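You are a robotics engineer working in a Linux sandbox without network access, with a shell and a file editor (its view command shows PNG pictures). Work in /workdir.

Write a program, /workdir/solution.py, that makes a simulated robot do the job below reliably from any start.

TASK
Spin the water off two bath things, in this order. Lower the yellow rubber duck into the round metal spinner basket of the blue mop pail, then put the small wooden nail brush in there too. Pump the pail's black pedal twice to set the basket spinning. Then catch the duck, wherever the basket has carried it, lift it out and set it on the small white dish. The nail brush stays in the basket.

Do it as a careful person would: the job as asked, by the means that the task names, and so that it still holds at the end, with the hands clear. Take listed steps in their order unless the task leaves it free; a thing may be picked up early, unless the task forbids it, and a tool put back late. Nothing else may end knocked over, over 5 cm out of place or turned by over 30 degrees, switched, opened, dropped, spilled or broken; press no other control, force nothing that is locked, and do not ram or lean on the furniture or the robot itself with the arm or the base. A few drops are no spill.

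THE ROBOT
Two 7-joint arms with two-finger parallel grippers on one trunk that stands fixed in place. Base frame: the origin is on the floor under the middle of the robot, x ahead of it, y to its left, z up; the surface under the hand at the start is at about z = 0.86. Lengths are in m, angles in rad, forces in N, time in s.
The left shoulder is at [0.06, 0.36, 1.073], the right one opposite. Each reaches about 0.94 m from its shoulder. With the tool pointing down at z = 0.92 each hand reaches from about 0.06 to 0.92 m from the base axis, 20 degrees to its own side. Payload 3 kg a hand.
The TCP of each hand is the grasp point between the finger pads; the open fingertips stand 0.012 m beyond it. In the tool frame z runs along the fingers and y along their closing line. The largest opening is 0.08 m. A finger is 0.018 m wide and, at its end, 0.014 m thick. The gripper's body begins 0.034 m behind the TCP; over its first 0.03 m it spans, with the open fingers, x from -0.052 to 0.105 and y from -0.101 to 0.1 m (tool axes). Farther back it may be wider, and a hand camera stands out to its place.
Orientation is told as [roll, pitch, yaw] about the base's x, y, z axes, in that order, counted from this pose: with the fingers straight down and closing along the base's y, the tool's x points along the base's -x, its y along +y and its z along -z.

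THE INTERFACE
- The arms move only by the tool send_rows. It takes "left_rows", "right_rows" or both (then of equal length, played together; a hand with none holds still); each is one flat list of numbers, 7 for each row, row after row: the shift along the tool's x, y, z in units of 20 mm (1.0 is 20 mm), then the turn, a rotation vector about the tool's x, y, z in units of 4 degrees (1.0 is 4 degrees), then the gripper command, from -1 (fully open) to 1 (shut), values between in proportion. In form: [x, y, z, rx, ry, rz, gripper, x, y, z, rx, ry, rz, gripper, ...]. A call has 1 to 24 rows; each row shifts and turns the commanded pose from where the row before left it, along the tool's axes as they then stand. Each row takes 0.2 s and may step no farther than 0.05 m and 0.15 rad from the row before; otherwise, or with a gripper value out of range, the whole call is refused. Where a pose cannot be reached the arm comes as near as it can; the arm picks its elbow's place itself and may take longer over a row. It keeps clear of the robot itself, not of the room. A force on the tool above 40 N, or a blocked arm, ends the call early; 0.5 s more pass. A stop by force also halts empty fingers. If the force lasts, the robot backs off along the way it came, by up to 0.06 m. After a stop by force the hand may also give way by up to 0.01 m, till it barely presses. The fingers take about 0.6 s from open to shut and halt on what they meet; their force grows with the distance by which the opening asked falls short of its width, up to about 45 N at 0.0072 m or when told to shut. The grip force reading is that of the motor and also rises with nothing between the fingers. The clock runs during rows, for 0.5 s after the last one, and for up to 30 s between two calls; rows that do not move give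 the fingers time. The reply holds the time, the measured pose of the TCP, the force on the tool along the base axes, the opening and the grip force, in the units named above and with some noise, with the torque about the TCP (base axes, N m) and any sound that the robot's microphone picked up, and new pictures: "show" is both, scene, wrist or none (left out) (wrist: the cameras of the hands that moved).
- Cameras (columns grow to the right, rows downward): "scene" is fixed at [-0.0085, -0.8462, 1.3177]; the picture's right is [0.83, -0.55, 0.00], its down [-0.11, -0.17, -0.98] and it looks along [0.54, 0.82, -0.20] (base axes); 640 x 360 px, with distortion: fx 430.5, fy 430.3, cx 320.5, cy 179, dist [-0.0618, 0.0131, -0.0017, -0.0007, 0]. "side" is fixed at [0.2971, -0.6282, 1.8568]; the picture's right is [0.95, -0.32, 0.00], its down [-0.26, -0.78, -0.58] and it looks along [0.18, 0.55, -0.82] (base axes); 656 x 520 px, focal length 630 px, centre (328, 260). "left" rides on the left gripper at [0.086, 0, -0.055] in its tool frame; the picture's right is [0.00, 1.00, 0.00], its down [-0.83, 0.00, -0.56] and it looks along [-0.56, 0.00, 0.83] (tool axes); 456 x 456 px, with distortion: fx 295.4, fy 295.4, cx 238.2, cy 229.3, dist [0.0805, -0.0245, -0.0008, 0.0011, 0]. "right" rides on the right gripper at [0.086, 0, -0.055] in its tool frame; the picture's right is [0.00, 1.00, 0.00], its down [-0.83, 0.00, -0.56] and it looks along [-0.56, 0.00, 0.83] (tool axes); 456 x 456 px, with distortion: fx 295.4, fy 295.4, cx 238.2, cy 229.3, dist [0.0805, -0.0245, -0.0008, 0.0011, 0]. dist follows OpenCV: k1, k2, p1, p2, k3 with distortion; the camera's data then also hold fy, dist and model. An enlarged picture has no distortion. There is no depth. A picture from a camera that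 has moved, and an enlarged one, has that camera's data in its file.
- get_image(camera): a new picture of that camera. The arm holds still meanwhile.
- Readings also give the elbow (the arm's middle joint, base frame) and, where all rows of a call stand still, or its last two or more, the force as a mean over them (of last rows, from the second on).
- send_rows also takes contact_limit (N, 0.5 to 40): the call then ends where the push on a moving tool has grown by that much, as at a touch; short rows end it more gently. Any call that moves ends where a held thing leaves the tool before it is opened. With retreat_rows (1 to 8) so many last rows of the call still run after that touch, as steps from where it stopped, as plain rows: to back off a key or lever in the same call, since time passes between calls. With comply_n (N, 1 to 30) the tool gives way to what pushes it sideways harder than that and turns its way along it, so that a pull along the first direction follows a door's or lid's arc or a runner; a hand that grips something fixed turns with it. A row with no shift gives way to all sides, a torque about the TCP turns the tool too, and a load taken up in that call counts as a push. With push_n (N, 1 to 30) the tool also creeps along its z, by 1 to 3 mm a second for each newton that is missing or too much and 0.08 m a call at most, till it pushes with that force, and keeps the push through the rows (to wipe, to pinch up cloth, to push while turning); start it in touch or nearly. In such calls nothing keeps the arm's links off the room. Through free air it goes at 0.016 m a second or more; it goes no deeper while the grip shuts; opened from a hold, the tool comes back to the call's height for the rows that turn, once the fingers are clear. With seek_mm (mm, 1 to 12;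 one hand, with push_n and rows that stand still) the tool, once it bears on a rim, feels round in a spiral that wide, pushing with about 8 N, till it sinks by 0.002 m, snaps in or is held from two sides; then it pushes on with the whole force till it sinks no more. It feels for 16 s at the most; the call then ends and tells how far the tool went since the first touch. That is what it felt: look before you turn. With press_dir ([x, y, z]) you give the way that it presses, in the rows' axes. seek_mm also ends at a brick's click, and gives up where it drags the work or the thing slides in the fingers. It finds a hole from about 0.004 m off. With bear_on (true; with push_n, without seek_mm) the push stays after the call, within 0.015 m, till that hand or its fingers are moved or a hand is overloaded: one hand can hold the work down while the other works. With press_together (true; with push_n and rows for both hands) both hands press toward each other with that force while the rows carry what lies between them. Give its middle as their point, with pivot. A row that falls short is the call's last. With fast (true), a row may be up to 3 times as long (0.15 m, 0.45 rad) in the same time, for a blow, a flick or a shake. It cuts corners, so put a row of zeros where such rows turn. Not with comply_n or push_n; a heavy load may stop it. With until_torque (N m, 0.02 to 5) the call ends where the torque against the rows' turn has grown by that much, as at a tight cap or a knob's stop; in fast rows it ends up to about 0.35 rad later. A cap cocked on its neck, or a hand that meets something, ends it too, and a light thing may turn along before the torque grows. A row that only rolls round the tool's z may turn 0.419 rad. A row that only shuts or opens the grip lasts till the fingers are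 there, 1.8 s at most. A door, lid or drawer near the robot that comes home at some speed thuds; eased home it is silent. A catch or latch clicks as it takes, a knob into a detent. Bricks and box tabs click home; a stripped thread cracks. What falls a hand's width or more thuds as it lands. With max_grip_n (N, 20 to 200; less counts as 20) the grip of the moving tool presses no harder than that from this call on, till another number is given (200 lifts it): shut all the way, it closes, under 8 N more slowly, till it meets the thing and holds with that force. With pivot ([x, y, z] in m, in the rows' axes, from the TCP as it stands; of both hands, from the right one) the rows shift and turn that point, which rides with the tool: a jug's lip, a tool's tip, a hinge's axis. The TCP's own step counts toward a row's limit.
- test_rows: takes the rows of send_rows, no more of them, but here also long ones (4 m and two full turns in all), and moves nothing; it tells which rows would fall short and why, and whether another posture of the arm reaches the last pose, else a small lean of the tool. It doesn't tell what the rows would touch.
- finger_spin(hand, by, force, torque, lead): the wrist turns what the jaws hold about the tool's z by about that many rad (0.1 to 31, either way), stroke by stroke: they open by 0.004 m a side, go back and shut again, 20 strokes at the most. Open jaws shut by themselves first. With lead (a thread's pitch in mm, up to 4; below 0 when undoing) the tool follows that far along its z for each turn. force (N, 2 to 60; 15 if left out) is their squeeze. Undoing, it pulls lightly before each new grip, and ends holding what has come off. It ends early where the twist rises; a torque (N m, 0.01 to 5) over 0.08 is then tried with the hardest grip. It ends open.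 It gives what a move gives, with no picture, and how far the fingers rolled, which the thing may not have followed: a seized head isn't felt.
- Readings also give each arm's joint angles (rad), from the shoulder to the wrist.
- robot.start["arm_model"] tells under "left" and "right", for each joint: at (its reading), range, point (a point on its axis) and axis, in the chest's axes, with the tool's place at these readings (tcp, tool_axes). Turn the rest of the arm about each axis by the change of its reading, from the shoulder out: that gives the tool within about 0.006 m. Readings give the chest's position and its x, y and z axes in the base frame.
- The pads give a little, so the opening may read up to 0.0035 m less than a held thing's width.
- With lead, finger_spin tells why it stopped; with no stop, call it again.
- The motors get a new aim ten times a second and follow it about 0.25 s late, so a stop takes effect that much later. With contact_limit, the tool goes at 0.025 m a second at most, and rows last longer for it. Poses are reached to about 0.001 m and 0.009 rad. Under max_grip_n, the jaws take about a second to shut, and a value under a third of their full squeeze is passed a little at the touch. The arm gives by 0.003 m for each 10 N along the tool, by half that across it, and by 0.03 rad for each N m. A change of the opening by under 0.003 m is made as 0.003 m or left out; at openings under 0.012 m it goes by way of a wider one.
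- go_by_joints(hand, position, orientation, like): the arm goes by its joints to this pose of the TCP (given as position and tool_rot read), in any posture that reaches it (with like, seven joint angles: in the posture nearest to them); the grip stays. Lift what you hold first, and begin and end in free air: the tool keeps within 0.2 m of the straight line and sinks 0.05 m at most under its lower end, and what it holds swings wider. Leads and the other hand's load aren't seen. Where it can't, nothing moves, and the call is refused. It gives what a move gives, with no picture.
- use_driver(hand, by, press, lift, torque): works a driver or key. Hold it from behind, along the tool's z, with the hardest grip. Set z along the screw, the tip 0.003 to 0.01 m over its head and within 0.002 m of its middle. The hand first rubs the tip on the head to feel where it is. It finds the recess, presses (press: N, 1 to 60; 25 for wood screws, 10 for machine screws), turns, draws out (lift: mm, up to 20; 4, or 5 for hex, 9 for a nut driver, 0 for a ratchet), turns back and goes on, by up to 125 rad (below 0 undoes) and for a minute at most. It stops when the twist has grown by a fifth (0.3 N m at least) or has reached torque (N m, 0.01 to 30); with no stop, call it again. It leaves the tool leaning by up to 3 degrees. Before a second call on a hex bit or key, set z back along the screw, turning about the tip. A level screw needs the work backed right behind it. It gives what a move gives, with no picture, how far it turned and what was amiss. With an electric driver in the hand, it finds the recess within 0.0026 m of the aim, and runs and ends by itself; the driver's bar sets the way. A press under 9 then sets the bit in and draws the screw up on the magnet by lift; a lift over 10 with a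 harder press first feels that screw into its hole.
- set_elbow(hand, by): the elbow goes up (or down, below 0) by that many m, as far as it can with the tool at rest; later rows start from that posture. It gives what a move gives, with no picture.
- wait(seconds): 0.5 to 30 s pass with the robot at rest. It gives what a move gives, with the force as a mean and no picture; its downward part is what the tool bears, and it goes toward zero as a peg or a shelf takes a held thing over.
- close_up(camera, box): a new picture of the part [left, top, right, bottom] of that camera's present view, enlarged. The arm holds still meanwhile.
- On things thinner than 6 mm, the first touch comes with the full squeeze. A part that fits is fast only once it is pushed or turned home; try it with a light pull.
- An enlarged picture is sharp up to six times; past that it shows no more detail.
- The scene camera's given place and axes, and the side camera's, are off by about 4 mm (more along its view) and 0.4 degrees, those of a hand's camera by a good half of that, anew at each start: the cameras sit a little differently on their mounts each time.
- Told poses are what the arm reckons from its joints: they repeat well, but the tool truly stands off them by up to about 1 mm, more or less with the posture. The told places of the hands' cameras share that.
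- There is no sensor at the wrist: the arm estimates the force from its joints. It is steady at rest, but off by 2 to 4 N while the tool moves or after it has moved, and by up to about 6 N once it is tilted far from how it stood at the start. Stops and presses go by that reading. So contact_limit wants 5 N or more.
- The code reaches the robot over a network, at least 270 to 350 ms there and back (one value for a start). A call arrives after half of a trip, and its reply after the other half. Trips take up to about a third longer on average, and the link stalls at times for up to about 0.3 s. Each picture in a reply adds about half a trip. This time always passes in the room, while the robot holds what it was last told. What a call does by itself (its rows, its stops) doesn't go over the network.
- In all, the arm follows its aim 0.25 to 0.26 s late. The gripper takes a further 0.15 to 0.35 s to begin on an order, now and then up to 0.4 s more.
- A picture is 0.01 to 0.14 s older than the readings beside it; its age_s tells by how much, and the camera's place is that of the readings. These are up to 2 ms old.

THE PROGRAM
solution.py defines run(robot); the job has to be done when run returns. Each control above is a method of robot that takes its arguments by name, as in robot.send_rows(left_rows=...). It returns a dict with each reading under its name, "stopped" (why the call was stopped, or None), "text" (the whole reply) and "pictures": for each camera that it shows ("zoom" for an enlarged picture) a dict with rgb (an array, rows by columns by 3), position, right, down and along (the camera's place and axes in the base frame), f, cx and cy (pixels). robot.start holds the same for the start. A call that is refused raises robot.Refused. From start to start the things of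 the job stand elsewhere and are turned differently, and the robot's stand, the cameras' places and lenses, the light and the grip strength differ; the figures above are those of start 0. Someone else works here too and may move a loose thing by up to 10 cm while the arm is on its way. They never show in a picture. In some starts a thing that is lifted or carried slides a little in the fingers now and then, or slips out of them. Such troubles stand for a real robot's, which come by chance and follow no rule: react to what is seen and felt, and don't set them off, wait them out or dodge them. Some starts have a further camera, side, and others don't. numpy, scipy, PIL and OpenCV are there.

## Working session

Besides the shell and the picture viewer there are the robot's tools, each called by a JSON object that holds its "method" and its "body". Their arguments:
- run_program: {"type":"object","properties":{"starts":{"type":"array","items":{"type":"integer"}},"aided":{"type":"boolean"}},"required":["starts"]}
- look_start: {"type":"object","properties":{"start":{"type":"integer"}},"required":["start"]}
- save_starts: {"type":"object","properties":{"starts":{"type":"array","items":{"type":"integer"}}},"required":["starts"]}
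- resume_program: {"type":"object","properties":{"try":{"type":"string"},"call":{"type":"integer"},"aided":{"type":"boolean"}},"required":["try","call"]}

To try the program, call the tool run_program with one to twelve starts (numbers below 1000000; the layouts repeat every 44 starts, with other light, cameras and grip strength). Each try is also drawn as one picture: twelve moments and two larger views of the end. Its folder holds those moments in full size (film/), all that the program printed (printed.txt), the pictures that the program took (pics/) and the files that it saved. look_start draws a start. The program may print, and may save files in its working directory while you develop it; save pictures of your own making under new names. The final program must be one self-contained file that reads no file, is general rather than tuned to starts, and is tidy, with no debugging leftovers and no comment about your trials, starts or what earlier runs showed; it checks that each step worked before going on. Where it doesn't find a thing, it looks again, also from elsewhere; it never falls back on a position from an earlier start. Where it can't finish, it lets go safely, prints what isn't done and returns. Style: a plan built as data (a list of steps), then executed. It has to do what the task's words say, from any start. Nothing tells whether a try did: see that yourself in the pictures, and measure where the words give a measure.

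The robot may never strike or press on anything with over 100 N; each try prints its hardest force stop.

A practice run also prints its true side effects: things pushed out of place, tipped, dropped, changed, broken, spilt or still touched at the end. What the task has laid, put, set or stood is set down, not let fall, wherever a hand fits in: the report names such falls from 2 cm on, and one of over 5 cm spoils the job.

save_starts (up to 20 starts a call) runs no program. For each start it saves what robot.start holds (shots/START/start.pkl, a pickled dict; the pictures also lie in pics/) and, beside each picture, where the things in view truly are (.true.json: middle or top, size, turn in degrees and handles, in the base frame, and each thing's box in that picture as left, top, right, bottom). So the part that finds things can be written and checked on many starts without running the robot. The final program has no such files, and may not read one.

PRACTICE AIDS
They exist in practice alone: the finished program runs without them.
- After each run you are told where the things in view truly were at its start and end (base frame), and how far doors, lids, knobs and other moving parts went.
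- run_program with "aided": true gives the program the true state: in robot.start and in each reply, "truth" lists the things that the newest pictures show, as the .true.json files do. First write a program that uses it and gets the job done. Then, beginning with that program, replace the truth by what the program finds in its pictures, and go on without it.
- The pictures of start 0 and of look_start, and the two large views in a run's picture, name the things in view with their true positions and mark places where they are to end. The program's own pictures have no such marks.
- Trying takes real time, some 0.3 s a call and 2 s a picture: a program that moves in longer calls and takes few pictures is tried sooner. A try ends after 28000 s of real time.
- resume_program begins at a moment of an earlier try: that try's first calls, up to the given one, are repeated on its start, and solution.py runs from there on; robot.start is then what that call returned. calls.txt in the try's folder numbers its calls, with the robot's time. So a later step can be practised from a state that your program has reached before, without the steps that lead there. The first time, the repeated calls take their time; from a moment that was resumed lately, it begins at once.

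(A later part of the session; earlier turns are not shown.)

{"method": "run_program", "body": {"starts": [23,6,17,3], "aided": true}}

```text
start 23: the program ran to its end; ended at 519 s after 121 calls; force stops 0; side effects: nail brush on the floor; picture: runs/023_start23/film.png
truly, at the start (base frame, m): rubber duck middle [0.883, 0.268, 0.898], turned -53.0 degrees; mop spinner basket top [0.78, -0.05, 0.978], turned 1.0 degrees; nail brush middle [0.712, 0.179, 0.877], turned 159.0 degrees; mop pail pedal middle [0.78, -0.267, 0.956], turned to -0.0 degrees (shut 0.0, open 42.0); tablet dish middle [0.708, 0.364, 0.867], turned 107.0 degrees; mop spinner basket middle [0.78, -0.05, 1.001], turned to 1.3 degrees (shut 0.0, open 360.0); spin mop pail middle [0.78, -0.06, 0.98], turned 0.0 degrees
truly, at the end (base frame, m): 
truly, parts that move: mop pail pedal turns from 0 (shut) to 42 (open) degrees: -0 at the start, -0 to -0 on the way, -0 at the end; mop spinner basket turns from 0 (shut) to 360 (open) degrees: 1.3 at the start, 1.2 to 1.3 on the way, 1.2 at the end; toothbrush button slides from 0 (shut) to 4 (open) mm: -0 at the start, -0 to -0 on the way, -0 at the end; steriliser start button slides from 0 (shut) to 4 (open) mm: -0 at the start, -0 to -0 on the way, -0 at the end; charger contact bridge turns from 0 (shut) to 115 (open) degrees: 115 at the start, 115 to 115 on the way, 115 at the end; nail polish drawer slides from 0 (shut) to 370 (open) mm: 0 at the start, 0 to 0 on the way, 0 at the end; brush washer switch slides from 0 (shut) to 14 (open) mm: 0 at the start, 0 to 0 on the way, 0 at the end; brush washer disc turns from 0 (shut) to 360 (open) degrees: -0 at the start, -0 to -0 on the way, -0 at the end
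20 0.878) yaw -90 up -0.00 ERR 444.7 -172.5 811.0 yaw -61 tilt 74 1 views 0.6s
 467.9 #109  look [0.92 0.02 0.88] left c1.7 (0.803 0.224 1.190) head -60 lean 0.41 span 0.68 tw -0.1 op 0.080
 471.5 #110   mount [1.3 0.4 1.4] [-1.3 -0.9  0.2] 84 19838 0.4s
 471.5 #110  look [0.92 0.02 0.88] left c2.7 (0.803 0.224 1.190) head -60 lean 0.41 span 0.68 tw -0.1 op 0.080
 473.9 #111   mount [1.3 0.4 1.4] [-1.3 -1.   0.3] 90 21785 0.2s
 473.9 #111  look [0.78 0.45 0.88] left c0.2 (0.715 0.485 1.190) head -30 lean 0.03 span 0.66 tw 0.1 op 0.080
 478.4 #112   mount [1.3 0.4 1.4] [-1.4 -1.   0.2] 94 22377 0.2s
 478.4 #112  search 0.00 none 1 views 0.0s
 478.4 #112  look [ 0.78 -0.05  0.98] left c1.2 (0.727 0.002 1.190) head -45 lean 0.21 span 0.70 tw 0.5 op 0.080
 483.9 #113  search 0.81 pail (0.780 -0.052 0.860) yaw 0 up 1.00 ERR -0.3 -2.3 1 views 0.1s
 483.9 #113  look [ 0.78 -0.05  0.98] left c1.9 (0.708 -0.033 1.190) head -15 lean 0.21 span 0.70 tw 1.1 op 0.080
 486.5 #114 NOTE pail (0.780 -0.052 0.860) yaw 0 up 1.00 ERR -0.3 -1.9 score 0.84 edge 0 0.140
 486.5 #114  search 0.06 brush (0.810 -0.016 0.995) yaw -1 up 1.00 ERR 333.5 -209.0 928.0 yaw 28 tilt 74 2 views 0.4s
 486.5 #114  look [0.78 0.65 0.88] left c0.3 (0.715 0.610 1.190) head 30 lean 0.03 span 0.69 tw 0.9 op 0.080
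 492.8 #115   mount [1.3 0.4 1.4] [-1.4 -1.   0.2] 96 23032 0.2s
 492.8 #115  search 0.00 none 1 views 0.0s
 492.8 #115  look [ 0.78 -0.3   0.88] left c0.9 (0.576 -0.185 1.190) head -30 lean 0.41 span 0.65 tw 1.1 op 0.080
 501.2 #117   off left [ 1.2  0.  -3.5] 0.005 span 0.651 tw 1.08 [0.595, 0.417, 0.311, 1.346, -0.298, 1.026, 0.447] [1.0, 0.7, 0.2]
 501.2 #117   mount [1.3 0.4 1.4] [-1.4 -1.   0.2] 96 23032 0.2s
 501.2 #117  search 0.09 brush (0.827 -0.070 0.995) yaw -164 up -1.00 ERR 350.9 -263.0 928.0 yaw 45 tilt 74 1 views 0.2s
 501.2 #117  look [ 0.78 -0.5   0.88] right c1.5 (0.708 -0.483 1.190) head -15 lean 0.03 span 0.65 tw -0.9 op 0.080
 510.0 #119   off left [2.7 0.5 3.3] 0.006 span 0.471 tw 0.79 [-0.204, -0.672, -0.389, 2.173, -0.241, 1.599, 0.26] [0.6, 0.1, 0.2]
 514.1 #120   mount [-0.3 -0.5  0.7] [-0.4  1.8 -0.4] 11 2359 0.0s
 514.1 #120  search 0.06 brush (0.860 -0.599 0.878) yaw -121 up -0.00 ERR 384.2 -791.9 811.0 yaw 88 tilt 74 1 views 0.1s
stopped: the brush was not found
not done: put the brush into the basket
not done: pump the pedal twice and let the basket spin
not done: set the duck on the dish
not done: leave the brush in the basket
 519.0 #121 END cpu 60 spin 1.2

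start 6: the program ran to its end; ended at 378 s after 103 calls; force stops 1, the hardest at 40 N; side effects: none; picture: runs/023_start6/film.png
truly, at the start (base frame, m): rubber duck middle [0.631, 0.037, 0.898], turned -95.0 degrees; mop spinner basket top [0.73, -0.2, 0.978], turned 1.0 degrees; nail brush middle [0.731, -0.012, 0.877], turned -177.0 degrees; mop pail pedal middle [0.73, -0.417, 0.956], turned to -0.0 degrees (shut 0.0, open 42.0); tablet dish middle [0.649, 0.265, 0.867], turned 175.0 degrees; mop spinner basket middle [0.73, -0.2, 1.001], turned to 1.3 degrees (shut 0.0, open 360.0); spin mop pail middle [0.73, -0.21, 0.98], turned 0.0 degrees
truly, at the end (base frame, m): rubber duck middle [0.651, 0.266, 0.902], turned -135.0 degrees; mop spinner basket top [0.729, -0.2, 0.978], turned -109.0 degrees; nail brush middle [0.752, -0.155, 0.995], turned -143.0 degrees; mop pail pedal middle [0.731, -0.417, 0.956], turned to -0.0 degrees (shut 0.0, open 42.0); tablet dish middle [0.649, 0.265, 0.867], turned 175.0 degrees
truly, parts that move: mop pail pedal turns from 0 (shut) to 42 (open) degrees: -0 at the start, -0 to 41.6 on the way, -0 at the end; mop spinner basket turns from 0 (shut) to 360 (open) degrees: 1.3 at the start, 0.4 to 1766.7 on the way, 1766.7 at the end; toothbrush button slides from 0 (shut) to 4 (open) mm: -0 at the start, -0 to -0 on the way, -0 at the end; brush washer switch slides from 0 (shut) to 14 (open) mm: 0 at the start, 0 to 0 on the way, 0 at the end; nail polish drawer slides from 0 (shut) to 370 (open) mm: 0 at the start, 0 to 0 on the way, 0 at the end; brush washer disc turns from 0 (shut) to 360 (open) degrees: -0 at the start, -0 to -0 on the way, -0 at the end; battery drawer slides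 from 0 (shut) to 370 (open) mm: 0 at the start, 0 to 0 on the way, 0 at the end; polish mixer cup turns from 0 (shut) to 360 (open) degrees: -0 at the start, -0 to -0 on the way, -0 at the end
5 yaw -2 tilt 0
 311.0 #86  lower to 0.000 left -0.0001
 311.0 #86  track 0.14 duck (0.778 -0.225 0.978) yaw 150 up 1.00 ERR -2.3 1.4 -0.5 yaw -3 tilt 0
 314.8 #87  fingers (0.0,) 0.0414 17.9
 317.1 #88  in hand 0.20 duck (0.776 -0.222 0.997) yaw 148 up 1.00 ERR -1.2 2.8 -5.9 yaw -2 tilt 1 held [-0.0053 -0.0002  0.0651]
 319.3 #89  setting right c0.9 (0.638 0.253 0.927) head -165 lean 0.33 span 0.69 tw 1.8 op 0.057 aside False thing [0.    0.001 0.004]
 323.8 #90  in hand 0.38 duck (0.656 0.273 1.137) yaw -137 up 0.98 ERR -2.6 0.2 -1.4 yaw -2 tilt 11 held [-0.0052 -0.0003  0.0602]
 323.8 #90  track 0.56 dish (0.649 0.265 0.860) yaw 0 up 1.00 ERR -0.2 -0.1
 323.8 #90  setting right c0.9 (0.638 0.253 0.923) head -165 lean 0.33 span 0.69 tw 1.8 op 0.057 aside False thing [-0.001  0.     0.004]
 326.9 #92   TEXT right hand out of reach, approached as far as the arm can: row 1
 337.8 #93  lower to 0.020 left -0.0012
 337.8 #93  track 0.37 dish (0.647 0.264 0.860) yaw -0 up 1.00 ERR -1.9 -0.8
 339.8 #94  lower to -0.001 left 0.0009
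 342.0 #95  fingers (0.0574,) 0.0574 0.0
 346.5 #97  look [0.65 0.27 0.88] right c0.8 (0.578 0.143 1.190) head 60 lean 0.21 span 0.67 tw -0.5 op 0.080
 351.7 #98   mount [ 1.7  1.1 -5.4] [ 2.1 -3.9  3. ] 35 8256 0.1s
 351.7 #98  search 0.58 duck (0.649 0.266 0.864) yaw -134 up 1.00 ERR -2.1 0.1 -0.5 yaw 1 tilt 0 1 views 0.3s
 351.7 #98  look [0.65 0.27 0.88] right c1.3 (0.512 0.229 1.190) head 15 lean 0.21 span 0.69 tw -1.4 op 0.080
 355.7 #99   mount [ 1.7  1.1 -5.5] [ 2.1 -4.1  3. ] 38 8632 0.2s
 355.7 #99 NOTE duck (0.649 0.266 0.864) yaw -136 up 1.00 ERR -1.8 0.1 -0.5 yaw -1 tilt 0 score 0.64 edge 1 0.149
 355.7 #99  track 0.34 dish (0.654 0.269 0.860) yaw -1 up 1.00 ERR 4.9 4.4
done: set the duck on the dish
 355.7 #99  look [ 0.73 -0.2   0.98] right c0.3 (0.729 -0.198 1.190) head 75 lean 0.12 span 0.69 tw 0.3 op 0.080
 361.8 #100  search 0.79 pail (0.729 -0.199 0.860) yaw 0 up 1.00 ERR -0.5 0.5 1 views 0.1s
 361.8 #100  look [ 0.73 -0.2   0.98] right c0.2 (0.727 -0.199 1.190) head 165 lean 0.12 span 0.66 tw 1.9 op 0.080
 366.1 #101 NOTE pail (0.728 -0.200 0.860) yaw 0 up 1.00 ERR -1.4 0.0 score 0.88 edge 1 0.149
 366.1 #101  search 0.38 brush (0.750 -0.149 0.995) yaw 40 up -1.00 ERR -1.7 5.5 0.0 yaw 3 tilt 0 2 views 0.4s
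 366.1 #101 NOTE brush (0.750 -0.150 0.995) yaw 40 up -1.00 ERR -1.7 5.4 0.0 yaw 3 tilt 0 score 0.38 edge 1 0.149
done: leave the brush in the basket
done: take the hands away
 377.5 #103 END cpu 47 spin 3851.0

start 17: the program ran to its end; ended at 331 s after 88 calls; force stops 0; side effects: none; picture: runs/023_start17/film.png
truly, at the start (base frame, m): rubber duck middle [0.496, 0.663, 0.898], turned -140.0 degrees; mop spinner basket top [0.587, 0.445, 0.978], turned 46.0 degrees; nail brush middle [0.294, 0.656, 0.877], turned 83.0 degrees; mop pail pedal middle [0.74, 0.292, 0.956], turned to -0.0 degrees (shut 0.0, open 42.0); tablet dish middle [0.185, 0.764, 0.867], turned -91.0 degrees; mop spinner basket middle [0.587, 0.445, 1.001], turned to 1.3 degrees (shut 0.0, open 360.0); spin mop pail middle [0.594, 0.439, 0.98], turned 45.0 degrees
truly, at the end (base frame, m): rubber duck middle [0.191, 0.765, 0.902], turned 30.0 degrees; mop spinner basket top [0.587, 0.444, 0.978], turned -133.0 degrees; nail brush middle [0.639, 0.447, 0.995], turned -177.0 degrees; mop pail pedal middle [0.741, 0.291, 0.956], turned to -0.0 degrees (shut 0.0, open 42.0); tablet dish middle [0.185, 0.764, 0.867], turned -91.0 degrees; mop spinner basket middle [0.587, 0.444, 1.001], turned to 3782.0 degrees (shut 0.0, open 360.0); electric toothbrush middle [0.513, 0.795, 0.966], turned -45.0 degrees; wax disc middle [0.177, -0.714, 0.866], turned -45.0 degrees; electric toothbrush middle [0.463, 0.845, 0.966], turned -45.0 degrees; wax warmer lid middle [0.268, -0.947, 0.969], turned to -0.0 degrees (shut 0.0, open 100.0); wax warmer dial middle [0.22, -0.86, 0.898], turned to 0.0 degrees (shut 0.0, open 140.0)
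truly, parts that move: mop pail pedal turns from 0 (shut) to 42 (open) degrees: -0 at the start, -0 to 41.8 on the way, -0 at the end; mop spinner basket turns from 0 (shut) to 360 (open) degrees: 1.3 at the start, 0.9 to 2476 on the way, 2476 at the end; wax warmer lid turns from 0 (shut) to 100 (open) degrees: -0 at the start, -0 to -0 on the way, -0 at the end; wax warmer dial turns from 0 (shut) to 140 (open) degrees: 0 at the start, 0 to 0 on the way, 0 at the end; brush washer switch slides from 0 (shut) to 14 (open) mm: 0 at the start, 0 to 0 on the way, 0 at the end; steriliser start button slides from 0 (shut) to 4 (open) mm: -0 at the start, -0 to -0 on the way, -0 at the end; toothbrush button slides from 0 (shut) to 4 (open) mm: -0 at the start, -0 to -0 on the way, -0 at the end; charger contact bridge turns from 0 (shut) to 115 (open) degrees: 115 at the start, 115 to 115 on the way, 115 at the end
 0.978) yaw 46 up 1.00 ERR -0.3 0.2 -0.5 yaw -2 tilt 1
 263.6 #71  lower to 0.000 left -0.0000
 263.6 #71  track 0.30 duck (0.535 0.422 0.978) yaw 48 up 1.00 ERR -0.2 -1.0 -0.5 yaw -0 tilt 1
 267.8 #72  fingers (0.0,) 0.0463 16.7
 270.0 #73  in hand 0.41 duck (0.533 0.422 0.997) yaw 50 up 1.00 ERR -3.5 -1.5 -5.3 yaw 2 tilt 1 held [-0.0159  0.0146  0.0632]
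 272.2 #74  setting left c0.2 (0.182 0.788 0.928) head -120 lean 0.00 span 0.36 tw -2.6 op 0.062 aside False thing [0.    0.001 0.004]
 277.0 #75  in hand 0.56 duck (0.190 0.772 1.127) yaw 108 up 1.00 ERR 1.1 -0.9 -1.4 yaw 4 tilt 9 held [-0.0099  0.0146  0.0606]
 277.0 #75  track 0.54 dish (0.186 0.766 0.860) yaw -0 up 1.00 ERR 0.7 2.5
 277.0 #75  setting left c0.4 (0.202 0.778 0.926) head 165 lean 0.00 span 0.36 tw 2.4 op 0.062 aside False thing [ 0.002 -0.     0.005]
 288.8 #78   TEXT left hand out of reach, approached as far as the arm can: row 1
 299.6 #79  lower to 0.020 left 0.0005
 299.6 #79  track 0.66 dish (0.185 0.765 0.860) yaw 0 up 1.00 ERR -0.2 1.1
 302.5 #80  lower to -0.001 left 0.0006
 304.7 #81  fingers (0.0623,) 0.0619 0.1
 309.1 #83  look [0.19 0.77 0.88] left c0.1 (0.211 0.759 1.190) head 165 lean 0.12 span 0.47 tw 2.5 op 0.080
 310.6 #84   mount [ 1.7  2.6 -1.6] [ 0.  -3.9 -2.6] 35 11439 0.1s
 310.6 #84  search 0.68 duck (0.191 0.767 0.864) yaw 29 up 1.00 ERR -0.3 1.6 -0.5 yaw -1 tilt 0 1 views 0.3s
 310.6 #84  look [0.19 0.77 0.88] left c0.3 (0.184 0.742 1.190) head 75 lean 0.12 span 0.48 tw 0.8 op 0.080
 315.8 #85   mount [ 1.6  2.7 -1.6] [ 0.1 -3.8 -2.5] 39 12742 0.2s
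 315.8 #85 NOTE duck (0.191 0.767 0.864) yaw 30 up 1.00 ERR -0.0 1.6 -0.5 yaw -0 tilt 0 score 0.63 edge 44 0.171
 315.8 #85  track 0.34 dish (0.188 0.769 0.860) yaw -0 up 1.00 ERR 2.8 5.2
done: set the duck on the dish
 315.8 #85  look [0.59 0.44 0.98] left c0.2 (0.588 0.447 1.190) head 90 lean 0.12 span 0.56 tw 2.2 op 0.080
 322.0 #86  search 0.82 pail (0.587 0.444 0.862) yaw -0 up 1.00 ERR 0.1 0.4 1 views 0.1s
 322.0 #86  look [0.59 0.44 0.98] left c0.2 (0.589 0.444 1.190) head -0 lean 0.12 span 0.58 tw 0.6 op 0.080
 326.3 #87 NOTE pail (0.588 0.445 0.862) yaw -0 up 1.00 ERR 0.5 0.8 score 0.89 edge 44 0.171
 326.3 #87  search 0.59 brush (0.639 0.447 0.995) yaw 2 up 1.00 ERR 0.3 0.3 0.0 yaw -1 tilt 0 2 views 0.4s
 326.3 #87 NOTE brush (0.640 0.447 0.995) yaw 2 up 1.00 ERR 0.7 0.4 0.0 yaw -1 tilt 0 score 0.59 edge 44 0.171
done: leave the brush in the basket
done: take the hands away
 330.6 #88 END cpu 50 spin 3782.0

start 3: the program ran to its end; ended at 657 s after 140 calls; force stops 0; side effects: accu tipped; accu was pushed out of place; picture: runs/023_start3/film.png
truly, at the start (base frame, m): rubber duck middle [0.73, 0.174, 0.898], turned -90.0 degrees; mop spinner basket top [0.73, -0.15, 0.978], turned 1.0 degrees; nail brush middle [0.634, 0.257, 0.877], turned 47.0 degrees; mop pail pedal middle [0.73, -0.367, 0.956], turned to -0.0 degrees (shut 0.0, open 42.0); tablet dish middle [0.731, 0.41, 0.867], turned -71.0 degrees; mop spinner basket middle [0.73, -0.15, 1.001], turned to 1.3 degrees (shut 0.0, open 360.0)
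truly, at the end (base frame, m): rubber duck middle [1.023, 0.128, 0.901], turned -45.0 degrees; mop spinner basket top [0.73, -0.15, 0.978], turned 1.0 degrees; nail brush middle [0.634, 0.257, 0.877], turned 47.0 degrees; mop pail pedal middle [0.73, -0.367, 0.956], turned to -0.0 degrees (shut 0.0, open 42.0); tablet dish middle [0.731, 0.41, 0.867], turned -71.0 degrees
truly, parts that move: mop pail pedal turns from 0 (shut) to 42 (open) degrees: -0 at the start, -0 to -0 on the way, -0 at the end; mop spinner basket turns from 0 (shut) to 360 (open) degrees: 1.3 at the start, 1.3 to 1.3 on the way, 1.3 at the end; toothbrush button slides from 0 (shut) to 4 (open) mm: -0 at the start, -0 to -0 on the way, -0 at the end; steriliser start button slides from 0 (shut) to 4 (open) mm: -0 at the start, -0 to -0 on the way, -0 at the end; nail polish drawer slides from 0 (shut) to 370 (open) mm: 0 at the start, 0 to 0 on the way, 0 at the end; steriliser lid turns from 0 (shut) to 100 (open) degrees: -0 at the start, -0 to -0 on the way, -0 at the end; brush washer switch slides from 0 (shut) to 14 (open) mm: 0 at the start, 0 to 0 on the way, 0 at the end; charger contact bridge turns from 0 (shut) to 115 (open) degrees: 115 at the start, 115 to 115 on the way, 115 at the end
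-65 left [-0.506, 0.981, 1.274, 0.841, -0.756, 1.398, -0.482] [-2.0, 0.0, 0.1]
 605.7 #130   mount [ 0.   3.3 -0.1] [-5.  2. -3.] 276 149084 1.7s
 605.7 #130  search 0.00 none 1 views 0.0s
 605.7 #130  look [ 0.73 -0.15  0.98] right c1.5 (0.700 -0.158 1.190) head 15 lean 0.03 span 0.66 tw -0.8 op 0.080
 613.4 #131   swivel -69 left [-2.52, 1.107, 2.412, 2.128, -0.684, 1.901, 0.761] [-0.5, 1.2, -0.4]
 618.9 #132  search 0.69 pail (0.731 -0.149 0.859) yaw -0 up 1.00 ERR 0.7 0.7 1 views 0.1s
 618.9 #132  look [ 0.73 -0.15  0.98] right c0.3 (0.730 -0.148 1.190) head 120 lean 0.12 span 0.69 tw 1.0 op 0.080
 623.5 #133 NOTE pail (0.729 -0.150 0.859) yaw 0 up 1.00 ERR -0.8 -0.4 score 0.81 edge 0 0.149
 623.5 #133  search 0.03 duck (0.721 -0.171 0.978) yaw 90 up 1.00 ERR -301.8 -299.4 114.5 yaw 135 tilt 36 2 views 0.6s
 623.5 #133  look [0.72 0.1  0.88] right c0.7 (0.620 -0.000 1.190) head 45 lean 0.21 span 0.62 tw -0.6 op 0.080
 628.5 #134   mount [ 0.6  1.6 -1.5] [ 2.3  1.1 -2.4] 56 34074 0.3s
 628.5 #134  search 0.30 duck (1.024 0.117 0.894) yaw -110 up 0.00 ERR -33.8 1.5 -7.0 yaw -65 tilt 36 1 views 0.7s
 628.5 #134  look [1.   0.13 0.88] left c2.2 (0.769 0.188 1.190) head -15 lean 0.41 span 0.63 tw 0.8 op 0.080
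 642.0 #137   off left [ 0.5  1.1 -3.2] 0.007 span 0.629 tw 0.76 [-0.696, 0.707, 1.335, 1.438, -0.831, 1.147, 0.387] [-0.7, 0.8, 0.4]
 642.0 #137   swivel -46 left [-0.696, 0.707, 1.335, 1.438, -0.831, 1.147, 0.387] [-0.7, 0.8, 0.4]
 642.0 #137   mount [ 0.   3.3 -0.1] [-5.  2. -3.] 282 152532 1.9s
 642.0 #137  look [1.   0.13 0.88] left c1.7 (0.769 0.066 1.190) head 15 lean 0.41 span 0.68 tw 1.4 op 0.080
 647.1 #138   swivel -42 left [-0.143, 0.738, 1.04, 1.089, -0.965, 1.384, 1.012] [-0.8, 0.9, 0.1]
 647.1 #138   mount [-0.   3.3 -0.1] [-5.  2. -3.] 288 155567 1.7s
 647.1 #138 NOTE duck (1.006 0.160 0.894) yaw -164 up 0.00 ERR -6.5 -3.8 -7.0 yaw -119 tilt 36 score 0.28 edge 0 0.149
 647.1 #138   transfer ('duck', 'pail')  inf None > None
 647.1 #138   transfer ('duck', 'pail') True inf None > None
lower the duck into the basket: no safe grip on the duck was found; trying again
stopped: too many attempts went wrong
not done: lower the duck into the basket
not done: put the brush into the basket
not done: pump the pedal twice and let the basket spin
not done: set the duck on the dish
not done: leave the brush in the basket
 657.3 #140   swivel -75 left [-2.417, 1.173, 2.41, 2.103, -0.735, 1.979, 0.834] [-1.4, 0.9, 0.4]
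 657.3 #140 END cpu 119 spin 1.3
```

```bash
cd /workdir && cat lg.sh && ./lg.sh 023_start23 | head -150
```

```text
#!/bin/bash
# short log of a run
cut -c1-${W:-175} runs/$1/printed.txt | grep -v "search\|mount\|swivel\| look \|transfer\|lower to\|track \|NOTE pail\| pedal \| off \|in hand\|fingers (0.0[1-9]"
  51.3 #12 NOTE dish (0.710 0.361 0.860) yaw 0 up 1.00 ERR 1.7 -3.3 score 0.75 edge 0 0.138
  60.6 #14 NOTE brush (0.713 0.177 0.877) yaw -21 up 1.00 ERR 1.3 -1.9 -0.0 yaw 0 tilt 0 score 0.69 edge 0 0.138
done: find the things
  73.2 #16 NOTE duck (0.884 0.265 0.860) yaw -55 up 1.00 ERR 1.5 -2.9 -0.5 yaw -2 tilt 0 score 0.59 edge 0 0.138
  73.2 #16 MOVE ('duck', 'pail') left c1.0 (0.892 0.249 0.917) head 170 lean 0.30 span 0.69 tw -2.4 op 0.077 aside False held [-0.027 -0.014  0.052] 5.0s
  89.6 #19   TEXT left hand out of reach, approached as far as the arm can: row 1
  98.9 #20   STOP stopped in row 10 (left hand): the force on the tool changed by as much as was asked; the commanded pose now l
lower the duck into the basket: the hand met something on its way down; trying again
 111.9 #23 NOTE duck (0.884 0.264 0.860) yaw -55 up 1.00 ERR 1.5 -3.7 -0.5 yaw -2 tilt 0 score 0.58 edge 0 0.138
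 111.9 #23 MOVE ('duck', 'pail') left c0.6 (0.892 0.249 0.917) head -10 lean 0.45 span 0.67 tw 0.7 op 0.077 aside True held [0.034 0.014 0.047] 1.5s
 119.0 #25   TEXT left hand out of reach, approached as far as the arm can: row 1
 136.7 #28  fingers (0.0,) 0.0464 16.7
 142.1 #30  setting left c3.6 (0.805 0.245 0.916) head -15 lean 0.45 span 0.59 tw 0.7 op 0.062 aside True thing [0.023 0.312 0.   ]
 144.2 #31  setting left c3.6 (0.782 0.487 0.915) head -0 lean 0.30 span 0.59 tw 0.6 op 0.062 aside True thing [-0.011  0.553  0.001]
 148.5 #33   TEXT left hand out of reach, approached as far as the arm can: row 1
 162.2 #35   STOP stopped in row 2 (left hand): the force on the tool changed by as much as was asked; the commanded pose now li
 175.9 #40 NOTE duck (0.755 0.497 0.860) yaw -48 up 1.00 ERR 1.3 -2.3 -0.5 yaw -2 tilt 0 score 0.55 edge 0 0.138
 175.9 #40 MOVE ('duck', 'pail') left c0.4 (0.769 0.484 0.917) head -93 lean 0.15 span 0.63 tw -1.0 op 0.077 aside False held [ 0.003 -0.014  0.059] 2.7s
 183.0 #42   TEXT left hand out of reach, approached as far as the arm can: row 1
 200.6 #45  fingers (0.0,) 0.0464 17.6
 206.2 #47  setting left c4.7 (0.792 -0.033 1.039) head 165 lean 0.30 span 0.70 tw -2.1 op 0.062 aside False thing [0.038 0.027 0.122]
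 211.1 #48  setting left c7.1 (0.789 -0.044 1.043) head 165 lean 0.30 span 0.70 tw -2.1 op 0.058 aside False thing [0.027 0.018 0.12 ]
 214.3 #50   TEXT left hand out of reach, approached as far as the arm can: row 1
 236.2 #57 NOTE duck (0.801 -0.034 0.978) yaw -164 up 1.00 ERR 0.2 -3.0 -0.5 yaw -2 tilt 0 score 0.41 edge 0 0.140
done: lower the duck into the basket
 246.3 #59 NOTE brush (0.713 0.177 0.877) yaw 159 up 1.00 ERR 1.4 -2.1 -0.0 yaw -0 tilt 0 score 0.65 edge 0 0.140
 246.3 #59 MOVE ('brush', 'pail') left c0.0 (0.690 0.186 0.893) head -21 lean 0.00 span 0.57 tw 0.7 op 0.058 aside True held [-0.025  0.     0.016] 3.7s
 256.2 #61   TEXT left hand out of reach, approached as far as the arm can: row 1
 274.3 #64  fingers (0.0,) 0.0353 21.5
 276.6 #65   STOP stopped in row 7 (left hand): the held thing left the tool; the commanded pose is now the measured one
put the brush into the basket: stopped in row 7 (left hand): the held thing left the tool; the commanded pose is now the measured one; trying again
 297.8 #70 NOTE brush (0.712 0.179 0.877) yaw -19 up 1.00 ERR 2.0 -1.9 -0.0 yaw 1 tilt 0 score 0.72 edge 0 0.140
 297.8 #70 MOVE ('brush', 'pail') right c1.5 (0.688 0.187 0.893) head -4 lean 0.30 span 0.70 tw -1.6 op 0.064 aside False held [-0.019 -0.003  0.023] 3.5s
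 335.0 #78   TEXT right hand out of reach, approached as far as the arm can: row 1
 353.4 #81  fingers (0.0,) 0.0356 22.3
 355.7 #82   STOP stopped in row 7 (right hand): the held thing left the tool; the commanded pose is now the measured one
put the brush into the basket: stopped in row 7 (right hand): the held thing left the tool; the commanded pose is now the measured one; trying again
 367.4 #86 NOTE brush (0.712 0.190 0.877) yaw -2 up 1.00 ERR 0.2 -1.2 -0.0 yaw -0 tilt 0 score 0.51 edge 0 0.140
 367.4 #86 MOVE ('brush', 'pail') right c1.0 (0.687 0.191 0.893) head -2 lean 0.45 span 0.69 tw -1.7 op 0.058 aside False held [-0.016  0.     0.025] 2.4s
 375.3 #88   TEXT right hand out of reach, approached as far as the arm can: row 1
 393.2 #91  fingers (0.0,) 0.0356 21.9
 397.7 #93   STOP stopped in row 5 (right hand): the held thing left the tool; the commanded pose is now the measured one
 397.7 #93   TEXT heard: thud
put the brush into the basket: stopped in row 5 (right hand): the held thing left the tool; the commanded pose is now the measured one; trying again
 400.2 #94   TEXT heard: thud
stopped: the brush was not found
not done: put the brush into the basket
not done: set the duck on the dish
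not done: leave the brush in the basket
 519.0 #121 END cpu 60 spin 1.2
```

```bash
cd /workdir && cat src/g_job.py
```

```text
# --------------------------------------------------------------------------------- job

class Job:
    """The robot at work: its checks and actions."""

    GRIP_FORCE = {"duck": 20, "brush": 25}
    HOVER = 0.07

    def __init__(self, robot):
        self.arms = [Arm(robot, side) for side in ("left", "right")]
        self.scene = Scene()
        self.planner = Planner(self.scene, self.arms)
        self.arm = None             # the arm at work; the other one is parked
        self.load = None            # the name of what it holds
        self.held = None            # the pose of that in the tool's frame
        self.aside = False          # whether that is on its way to the counter
        self.strokes = 0
        self.before_spin = None     # where the things lay in the pail
        self.outlooks = []          # target and tool pose of each look
        self.fresh = []             # target and view of each look since things last changed
        self.start_views = [arm.view(overview=True) for arm in self.arms]
        for view in self.start_views:
            self.scene.counter.carve(view)
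        self.start_views += [Camera().view(picture, overview=True)
                             for name, picture in robot.start["pictures"].items() if name in ("scene", "side")]

    # Moving.

    def use(self, arm):
        for other in self.arms:
            if other is not arm:
                other.park()
        self.arm = arm

    def follow_load(self):
        """Keeps the scene up to date with what the hand holds, and notices when that is lost."""
        if self.load:
            self.scene.poses[self.load] = self.arm.pose @ self.held
            if not self.arm.holding:
                raise Setback(f"the {self.load} slipped out of the fingers")

    def column(self, pose, top, bottom):
        """Poses along the way of approach to a pose, from one height above it to another."""
        heights = np.linspace(top, bottom, int(abs(top - bottom) / 0.025) + 2)[1:]
        return self.arm.eased(self.planner.above(pose, heights))

    def lower(self, pose, height, force=8, slack=0.006, **options):
        """Feels its way down to a height above the pose; a touch before that is a setback, but for some slack."""
        self.fresh = []
        start = origin(self.arm.pose)[2] - origin(pose)[2]
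        self.arm.follow(self.column(pose, max(start, height), height), rest=1, contact_limit=force, **options)
        self.follow_load()
        if origin(self.arm.pose)[2] - origin(pose)[2] > height + slack:
            self.planner.mishaps.append(pose)
            raise Setback("the hand met something on its way down")

    def rise(self):
        height = TRAVEL_HEIGHT - origin(self.arm.pose)[2]
        if height > 0.015:
            self.arm.move(self.column(self.arm.pose, 0, height), speed=0.13)
            self.follow_load()

    def recover(self):
        """After a setback: lets go unless a thing is safely held, and takes the hand up."""
        self.fresh = []
        if self.arm is None:
            return
        if self.load and not self.arm.holding:
            self.scene.poses[self.load] = self.arm.pose @ self.held
            self.load = None
        if not self.load and 0.01 < self.arm.width and self.arm.opening == 0:
            self.arm.set_fingers(0.07)
        self.rise()

    # Looking.

    def look(self, target, arm=None):
        """Takes a view of the target from a new direction, if a hand gets near it."""
        arms = [arm] if arm else [self.arm] if self.load else sorted(self.arms, key=lambda each: each is not self.arm)
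        choice = self.planner.outlook(target, arms, [pose for aim, pose in self.outlooks[-3:] if apart(aim, target) < 0.1])
        if choice.cost == np.inf:
            return
        self.use(choice.arm)
        self.outlooks.append((target, choice.tool))
        self.arm.opening = 0.0 if self.load else WIDE_OPEN
        self.arm.follow(self.arm.route(choice.tool), rest=2, show="wrist")
        self.follow_load()
        view = self.arm.view(overview=target[2] < BASKET_FLOOR)
        if target[2] < BASKET_FLOOR:
            self.scene.counter.carve(view)
        self.fresh.append((target, view))

    def sights(self, target, count):
        """At least so many fresh views of the target, or none."""
        for _ in range(count + 1):
            views = [view for aim, view in self.fresh if length(aim - target) < 0.09][-3:]
            if len(views) >= count:
                return views
            self.look(target)
        return []

    def aim(self, name, point):
        """What to look at for a thing that may be at the point: all of the basket, if it is in there."""
        if name == "pail" or (name in GRIPS and self.scene.in_pail(point)):
            return (point if name == "pail" else self.scene.spot("pail")) * FLAT + UP * BASKET_FLOOR
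        return point * FLAT + UP * (COUNTER + 0.02)

    def places_for(self, name):
        """Where to look for a thing, the likeliest place first."""
        centre = self.scene.spot("pail") if self.known("pail") else 0.4 * AHEAD
        if self.known(name):
            near = self.scene.spot(name)
        else:
            guess = self.scene.search(name, self.start_views, centre, 0.9)
            near = SHAPES[name].centre(guess.pose) if guess.likely else centre
        places = sorted(self.scene.counter.lookouts(centre), key=lambda place: apart(place, near))
        return [near, near] + ([centre] if name in GRIPS else []) + places

    def stays(self, name, views):
        """Whether the views show a thing where it was last seen."""
        fit = self.scene.track(name, views)
        return fit.likely and apart(origin(fit.pose), origin(self.scene.poses[name])) < 0.01

    def find(self, name):
        """Looks for a thing until views from two sides agree on it; gives those views."""
        for place in self.places_for(name):
            views = self.sights(self.aim(name, place), 1)
            if name in GRIPS and self.scene.in_pail(place):
                views = self.find("pail")
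            guess = self.scene.search(name, views, place, 0.25) if views else Fit()
            if guess.likely:
                spot = SHAPES[name].centre(guess.pose)
                views = self.sights(self.aim(name, spot), 2)
                fit = self.scene.match(SHAPES[name], views, spot)
                if fit.sure or (fit.likely and name in GRIPS and self.scene.in_pail(spot)):
                    self.scene.note(name, fit.pose)
                    return views
            self.fresh = []
        raise Failure(f"the {name} was not found")

    def get_ready(self, arm):
        """Takes an arm into use; its camera has to have compared a few views of the counter."""
        self.use(arm)
        places = self.scene.counter.lookouts(self.scene.spot("pail"))
        target = min(places[~self.scene.in_pail(places)], key=lambda place: abs(apart(place, arm.shoulder) - 0.55))
        for _ in range(3):
            if len(arm.camera.matches) < 3:
                self.look(target, arm)

    # Carrying things.

    def approach(self, name, pose, heights):
        """Goes down toward a pose, keeping it on the thing by a look at each height; gives that pose."""
        self.arm.travel(self.planner.overhead(pose))
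        self.arm.raise_elbow()
        for height in heights:
            self.lower(pose, height, show="wrist")
            before, fit = self.scene.poses[name], self.scene.track(name, [self.arm.view()])
            change = origin(fit.pose @ np.linalg.inv(before) @ pose) - origin(pose)
            if not fit.likely or length(change) > 0.012:
                raise Setback(f"the {name} is no longer where it was")
            # A change of a few millimetres is as likely to be this one view's error.
            step = shift(change * FLAT * np.interp(length(change), [0.004, 0.008], [0.5, 1]))
            self.scene.poses[name], pose = step @ before, step @ pose
        return pose

    def see_load(self, view):
        fit = self.scene.track_in_hand(self.load, self.arm.pose, view)
        if fit.likely:
            self.held = np.linalg.inv(self.arm.pose) @ fit.pose
            self.follow_load()

    def pick(self, name, grip):
        self.get_ready(grip.arm)
        self.arm.opening = grip.opening
        pose = self.approach(name, grip.tool, [self.HOVER, 0.0])
        if apart(origin(pose), origin(self.arm.pose)) > 0.003:
            self.arm.move([pose], speed=0.02)
        self.arm.set_fingers(0.0, max_grip_n=self.GRIP_FORCE[name])
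        if not self.arm.holding or self.arm.width > 0.056:
            raise Setback(f"the fingers didn't close well on the {name}")
        self.load, self.held = name, np.linalg.inv(grip.tool) @ grip.thing
        self.arm.move(self.column(pose, 0, 0.025), speed=0.025, rest=1, show="wrist")
        self.follow_load()
        self.see_load(self.arm.view())
        self.rise()

    def choose_setting(self, place):
        opening = min(self.arm.width + 0.016, WIDE_OPEN)
        for aside in (self.aside, True):
            setting = self.planner.setting(self.arm, self.load, self.held, opening, place, aside)
            if setting.arm:
                self.aside = aside
                return setting
        raise Setback(f"no safe way to set the {self.load} down was found")

    def check_place(self, place, view):
        if not self.aside and not self.stays(place, [view]):
            self.recover()
            self.find(place)
            raise Setback(f"the {place} was not where it was expected")

    def set_down(self, place):
        setting = self.choose_setting(place)
        self.arm.travel(self.planner.overhead(setting.tool), show="wrist")
        self.follow_load()
        view = self.arm.view()
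        self.see_load(view)
        self.check_place(place, view)
        setting = self.choose_setting(place)
        self.arm.travel(self.planner.overhead(setting.tool))
        self.arm.raise_elbow()
        self.lower(setting.tool, 0.02, show="wrist")
        if place == "dish":
            self.check_place(place, self.arm.view())
        self.lower(setting.tool, -0.001, force=5, slack=0.012)
        self.arm.set_fingers(setting.opening)
        self.load = None
        self.arm.move(self.column(self.arm.pose, 0, 0.04), speed=0.05)
        self.rise()

    def carry(self, name, place):
        if not self.load:
            grip, self.aside = self.planner.next_move(name, place)
            self.pick(name, grip)
        self.set_down(place)

    def lies(self, name, place):
        """Whether the thing is seen to lie in the pail's basket, or on the dish."""
        if self.load:
            return False
        views = self.find(name)
        if place == "pail":
            return self.scene.in_pail(self.scene.spot(name))
        if apart(self.scene.spot(name), self.scene.spot(place)) < 0.1 and not self.stays(place, views):
            self.find(place)
        return apart(self.scene.spot(name), self.scene.spot(place)) < 0.022

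    # Pumping.

    def find_pedal(self):
        """Looks round the pail for its pedal, then at the pedal itself."""
        views = self.find("pail")
        for side in np.cross(UP, self.scene.counter.inward) * [[-1], [1]]:
            guess = self.scene.search_pedal(views + self.start_views)
            target = PEDAL.centre(guess.pose) if guess.likely else self.scene.spot("pail") + 0.22 * side + 0.1 * UP
            views = self.sights(target, 2)
            fit = self.scene.search_pedal(views)
            if fit.sure:
                self.find("pail")
                self.scene.note("pedal", fit.pose)
                return
        raise Setback("the pedal was not found")

    def contents(self):
        """Points of the duck and the brush, as they are now seen to lie in the pail."""
        for name in GRIPS:
            self.find(name)
        points = [placed(self.scene.poses["duck"], DUCK.body[:, :3]), self.scene.spot("brush")]
        return np.vstack(points) - self.scene.spot("pail")

    def pump(self, count):
        if self.before_spin is None:
            self.before_spin = self.contents()
        self.find_pedal()
        press = self.planner.pedal_press()
        self.get_ready(press.arm)
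        self.arm.opening = 0.0
        self.lower(self.approach("pedal", press.tool, [self.HOVER]), 0.01)

        def arc(*shares):
            return [pedal_tools(self.scene.poses["pedal"], press.tool, share * PEDAL_TRAVEL) for share in shares]

        while self.strokes < count:
            self.arm.follow(arc(0.0, 0.3, 0.6, 0.85, 1.06), speed=0.2)
            if origin(self.arm.pose)[2] > origin(arc(0.9)[0])[2] and not self.arm.reply["stopped"]:
                self.arm.follow(arc(1.0))
            pressed = origin(self.arm.pose)[2] < origin(arc(0.8)[0])[2]
            self.strokes += pressed
            self.arm.move(arc(0.6, 0.3, 0.0, -0.25), speed=0.2)
            if not pressed:
                raise Setback("the pedal didn't go all the way down")
        self.rise()

    def await_rest(self):
        """Watches until two pictures in a row show the duck in one place; tells if it moved."""
        self.look(self.aim("pail", self.scene.spot("pail")))
        before = 0
        for count in range(30):
            self.arm.move([], rest=5, show="wrist")
            now = cv2.blur(np.nan_to_num(self.arm.view().maps["yellow"]), (7, 7))
            if abs(now - before).sum() < 0.12 * now.sum():
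                self.fresh = []
                return count > 1
            before = now
        raise Failure("the basket didn't come to rest")

    def spun(self, count):
        """Whether all strokes are made and the basket has carried its load round and stopped."""
        if self.strokes < count:
            return False
        seen_turning = self.await_rest()
        if apart(self.contents(), self.before_spin).max() > 0.004 or seen_turning:
            return True
        self.strokes = 0
        raise Setback("the strokes didn't turn the basket")

    # Beginning and end.

    def known(self, *names):
        return all(name in self.scene.poses for name in names)

    def survey(self, *names):
        self.find_pedal()
        for name in names:
            if not self.known(name):
                self.find(name)

    def hands_clear(self):
        return self.arm is None

    def withdraw(self):
        self.use(None)

    def give_up(self):
        """Sets down what is held, on the counter if it can, and takes the hands away."""
        self.recover()
        if self.load:
            self.aside = True
            self.set_down("pail")
        self.withdraw()


@dataclass
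class Step:
    """A part of the job: the action is repeated until the check holds."""
    what: str
    check: Callable
    action: Callable
    arguments: tuple = ()


PLAN = [
    Step("find the things", Job.known, Job.survey, ("pail", "pedal", "dish", "brush")),
    Step("lower the duck into the basket", Job.lies, Job.carry, ("duck", "pail")),
    Step("put the brush into the basket", Job.lies, Job.carry, ("brush", "pail")),
    Step("pump the pedal twice and let the basket spin", Job.spun, Job.pump, (2,)),
    Step("set the duck on the dish", Job.lies, Job.carry, ("duck", "dish")),
    Step("leave the brush in the basket", Job.lies, Job.carry, ("brush", "pail")),
    Step("take the hands away", Job.hands_clear, Job.withdraw),
]
ATTEMPTS = 12


def perform(job, step):
    troubled = False
    for _ in range(ATTEMPTS):
        try:
            if troubled:
                job.recover()
            troubled = False
            if step.check(job, *step.arguments):
                return
            step.action(job, *step.arguments)
        except Setback as setback:
            print(f"{step.what}: {setback}; trying again")
            troubled = True
    raise Failure("too many attempts went wrong")


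def run(robot):
    job = Job(robot)
    for index, step in enumerate(PLAN):
        try:
            perform(job, step)
            print(f"done: {step.what}")
        except (Failure, robot.Refused) as failure:
            print(f"stopped: {failure}")
            for left in PLAN[index:-1]:
                print(f"not done: {left.what}")
            try:
                job.give_up()
            except (Setback, Failure, robot.Refused) as trouble:
                print(f"not done: {PLAN[-1].what} ({trouble})")
            return
```

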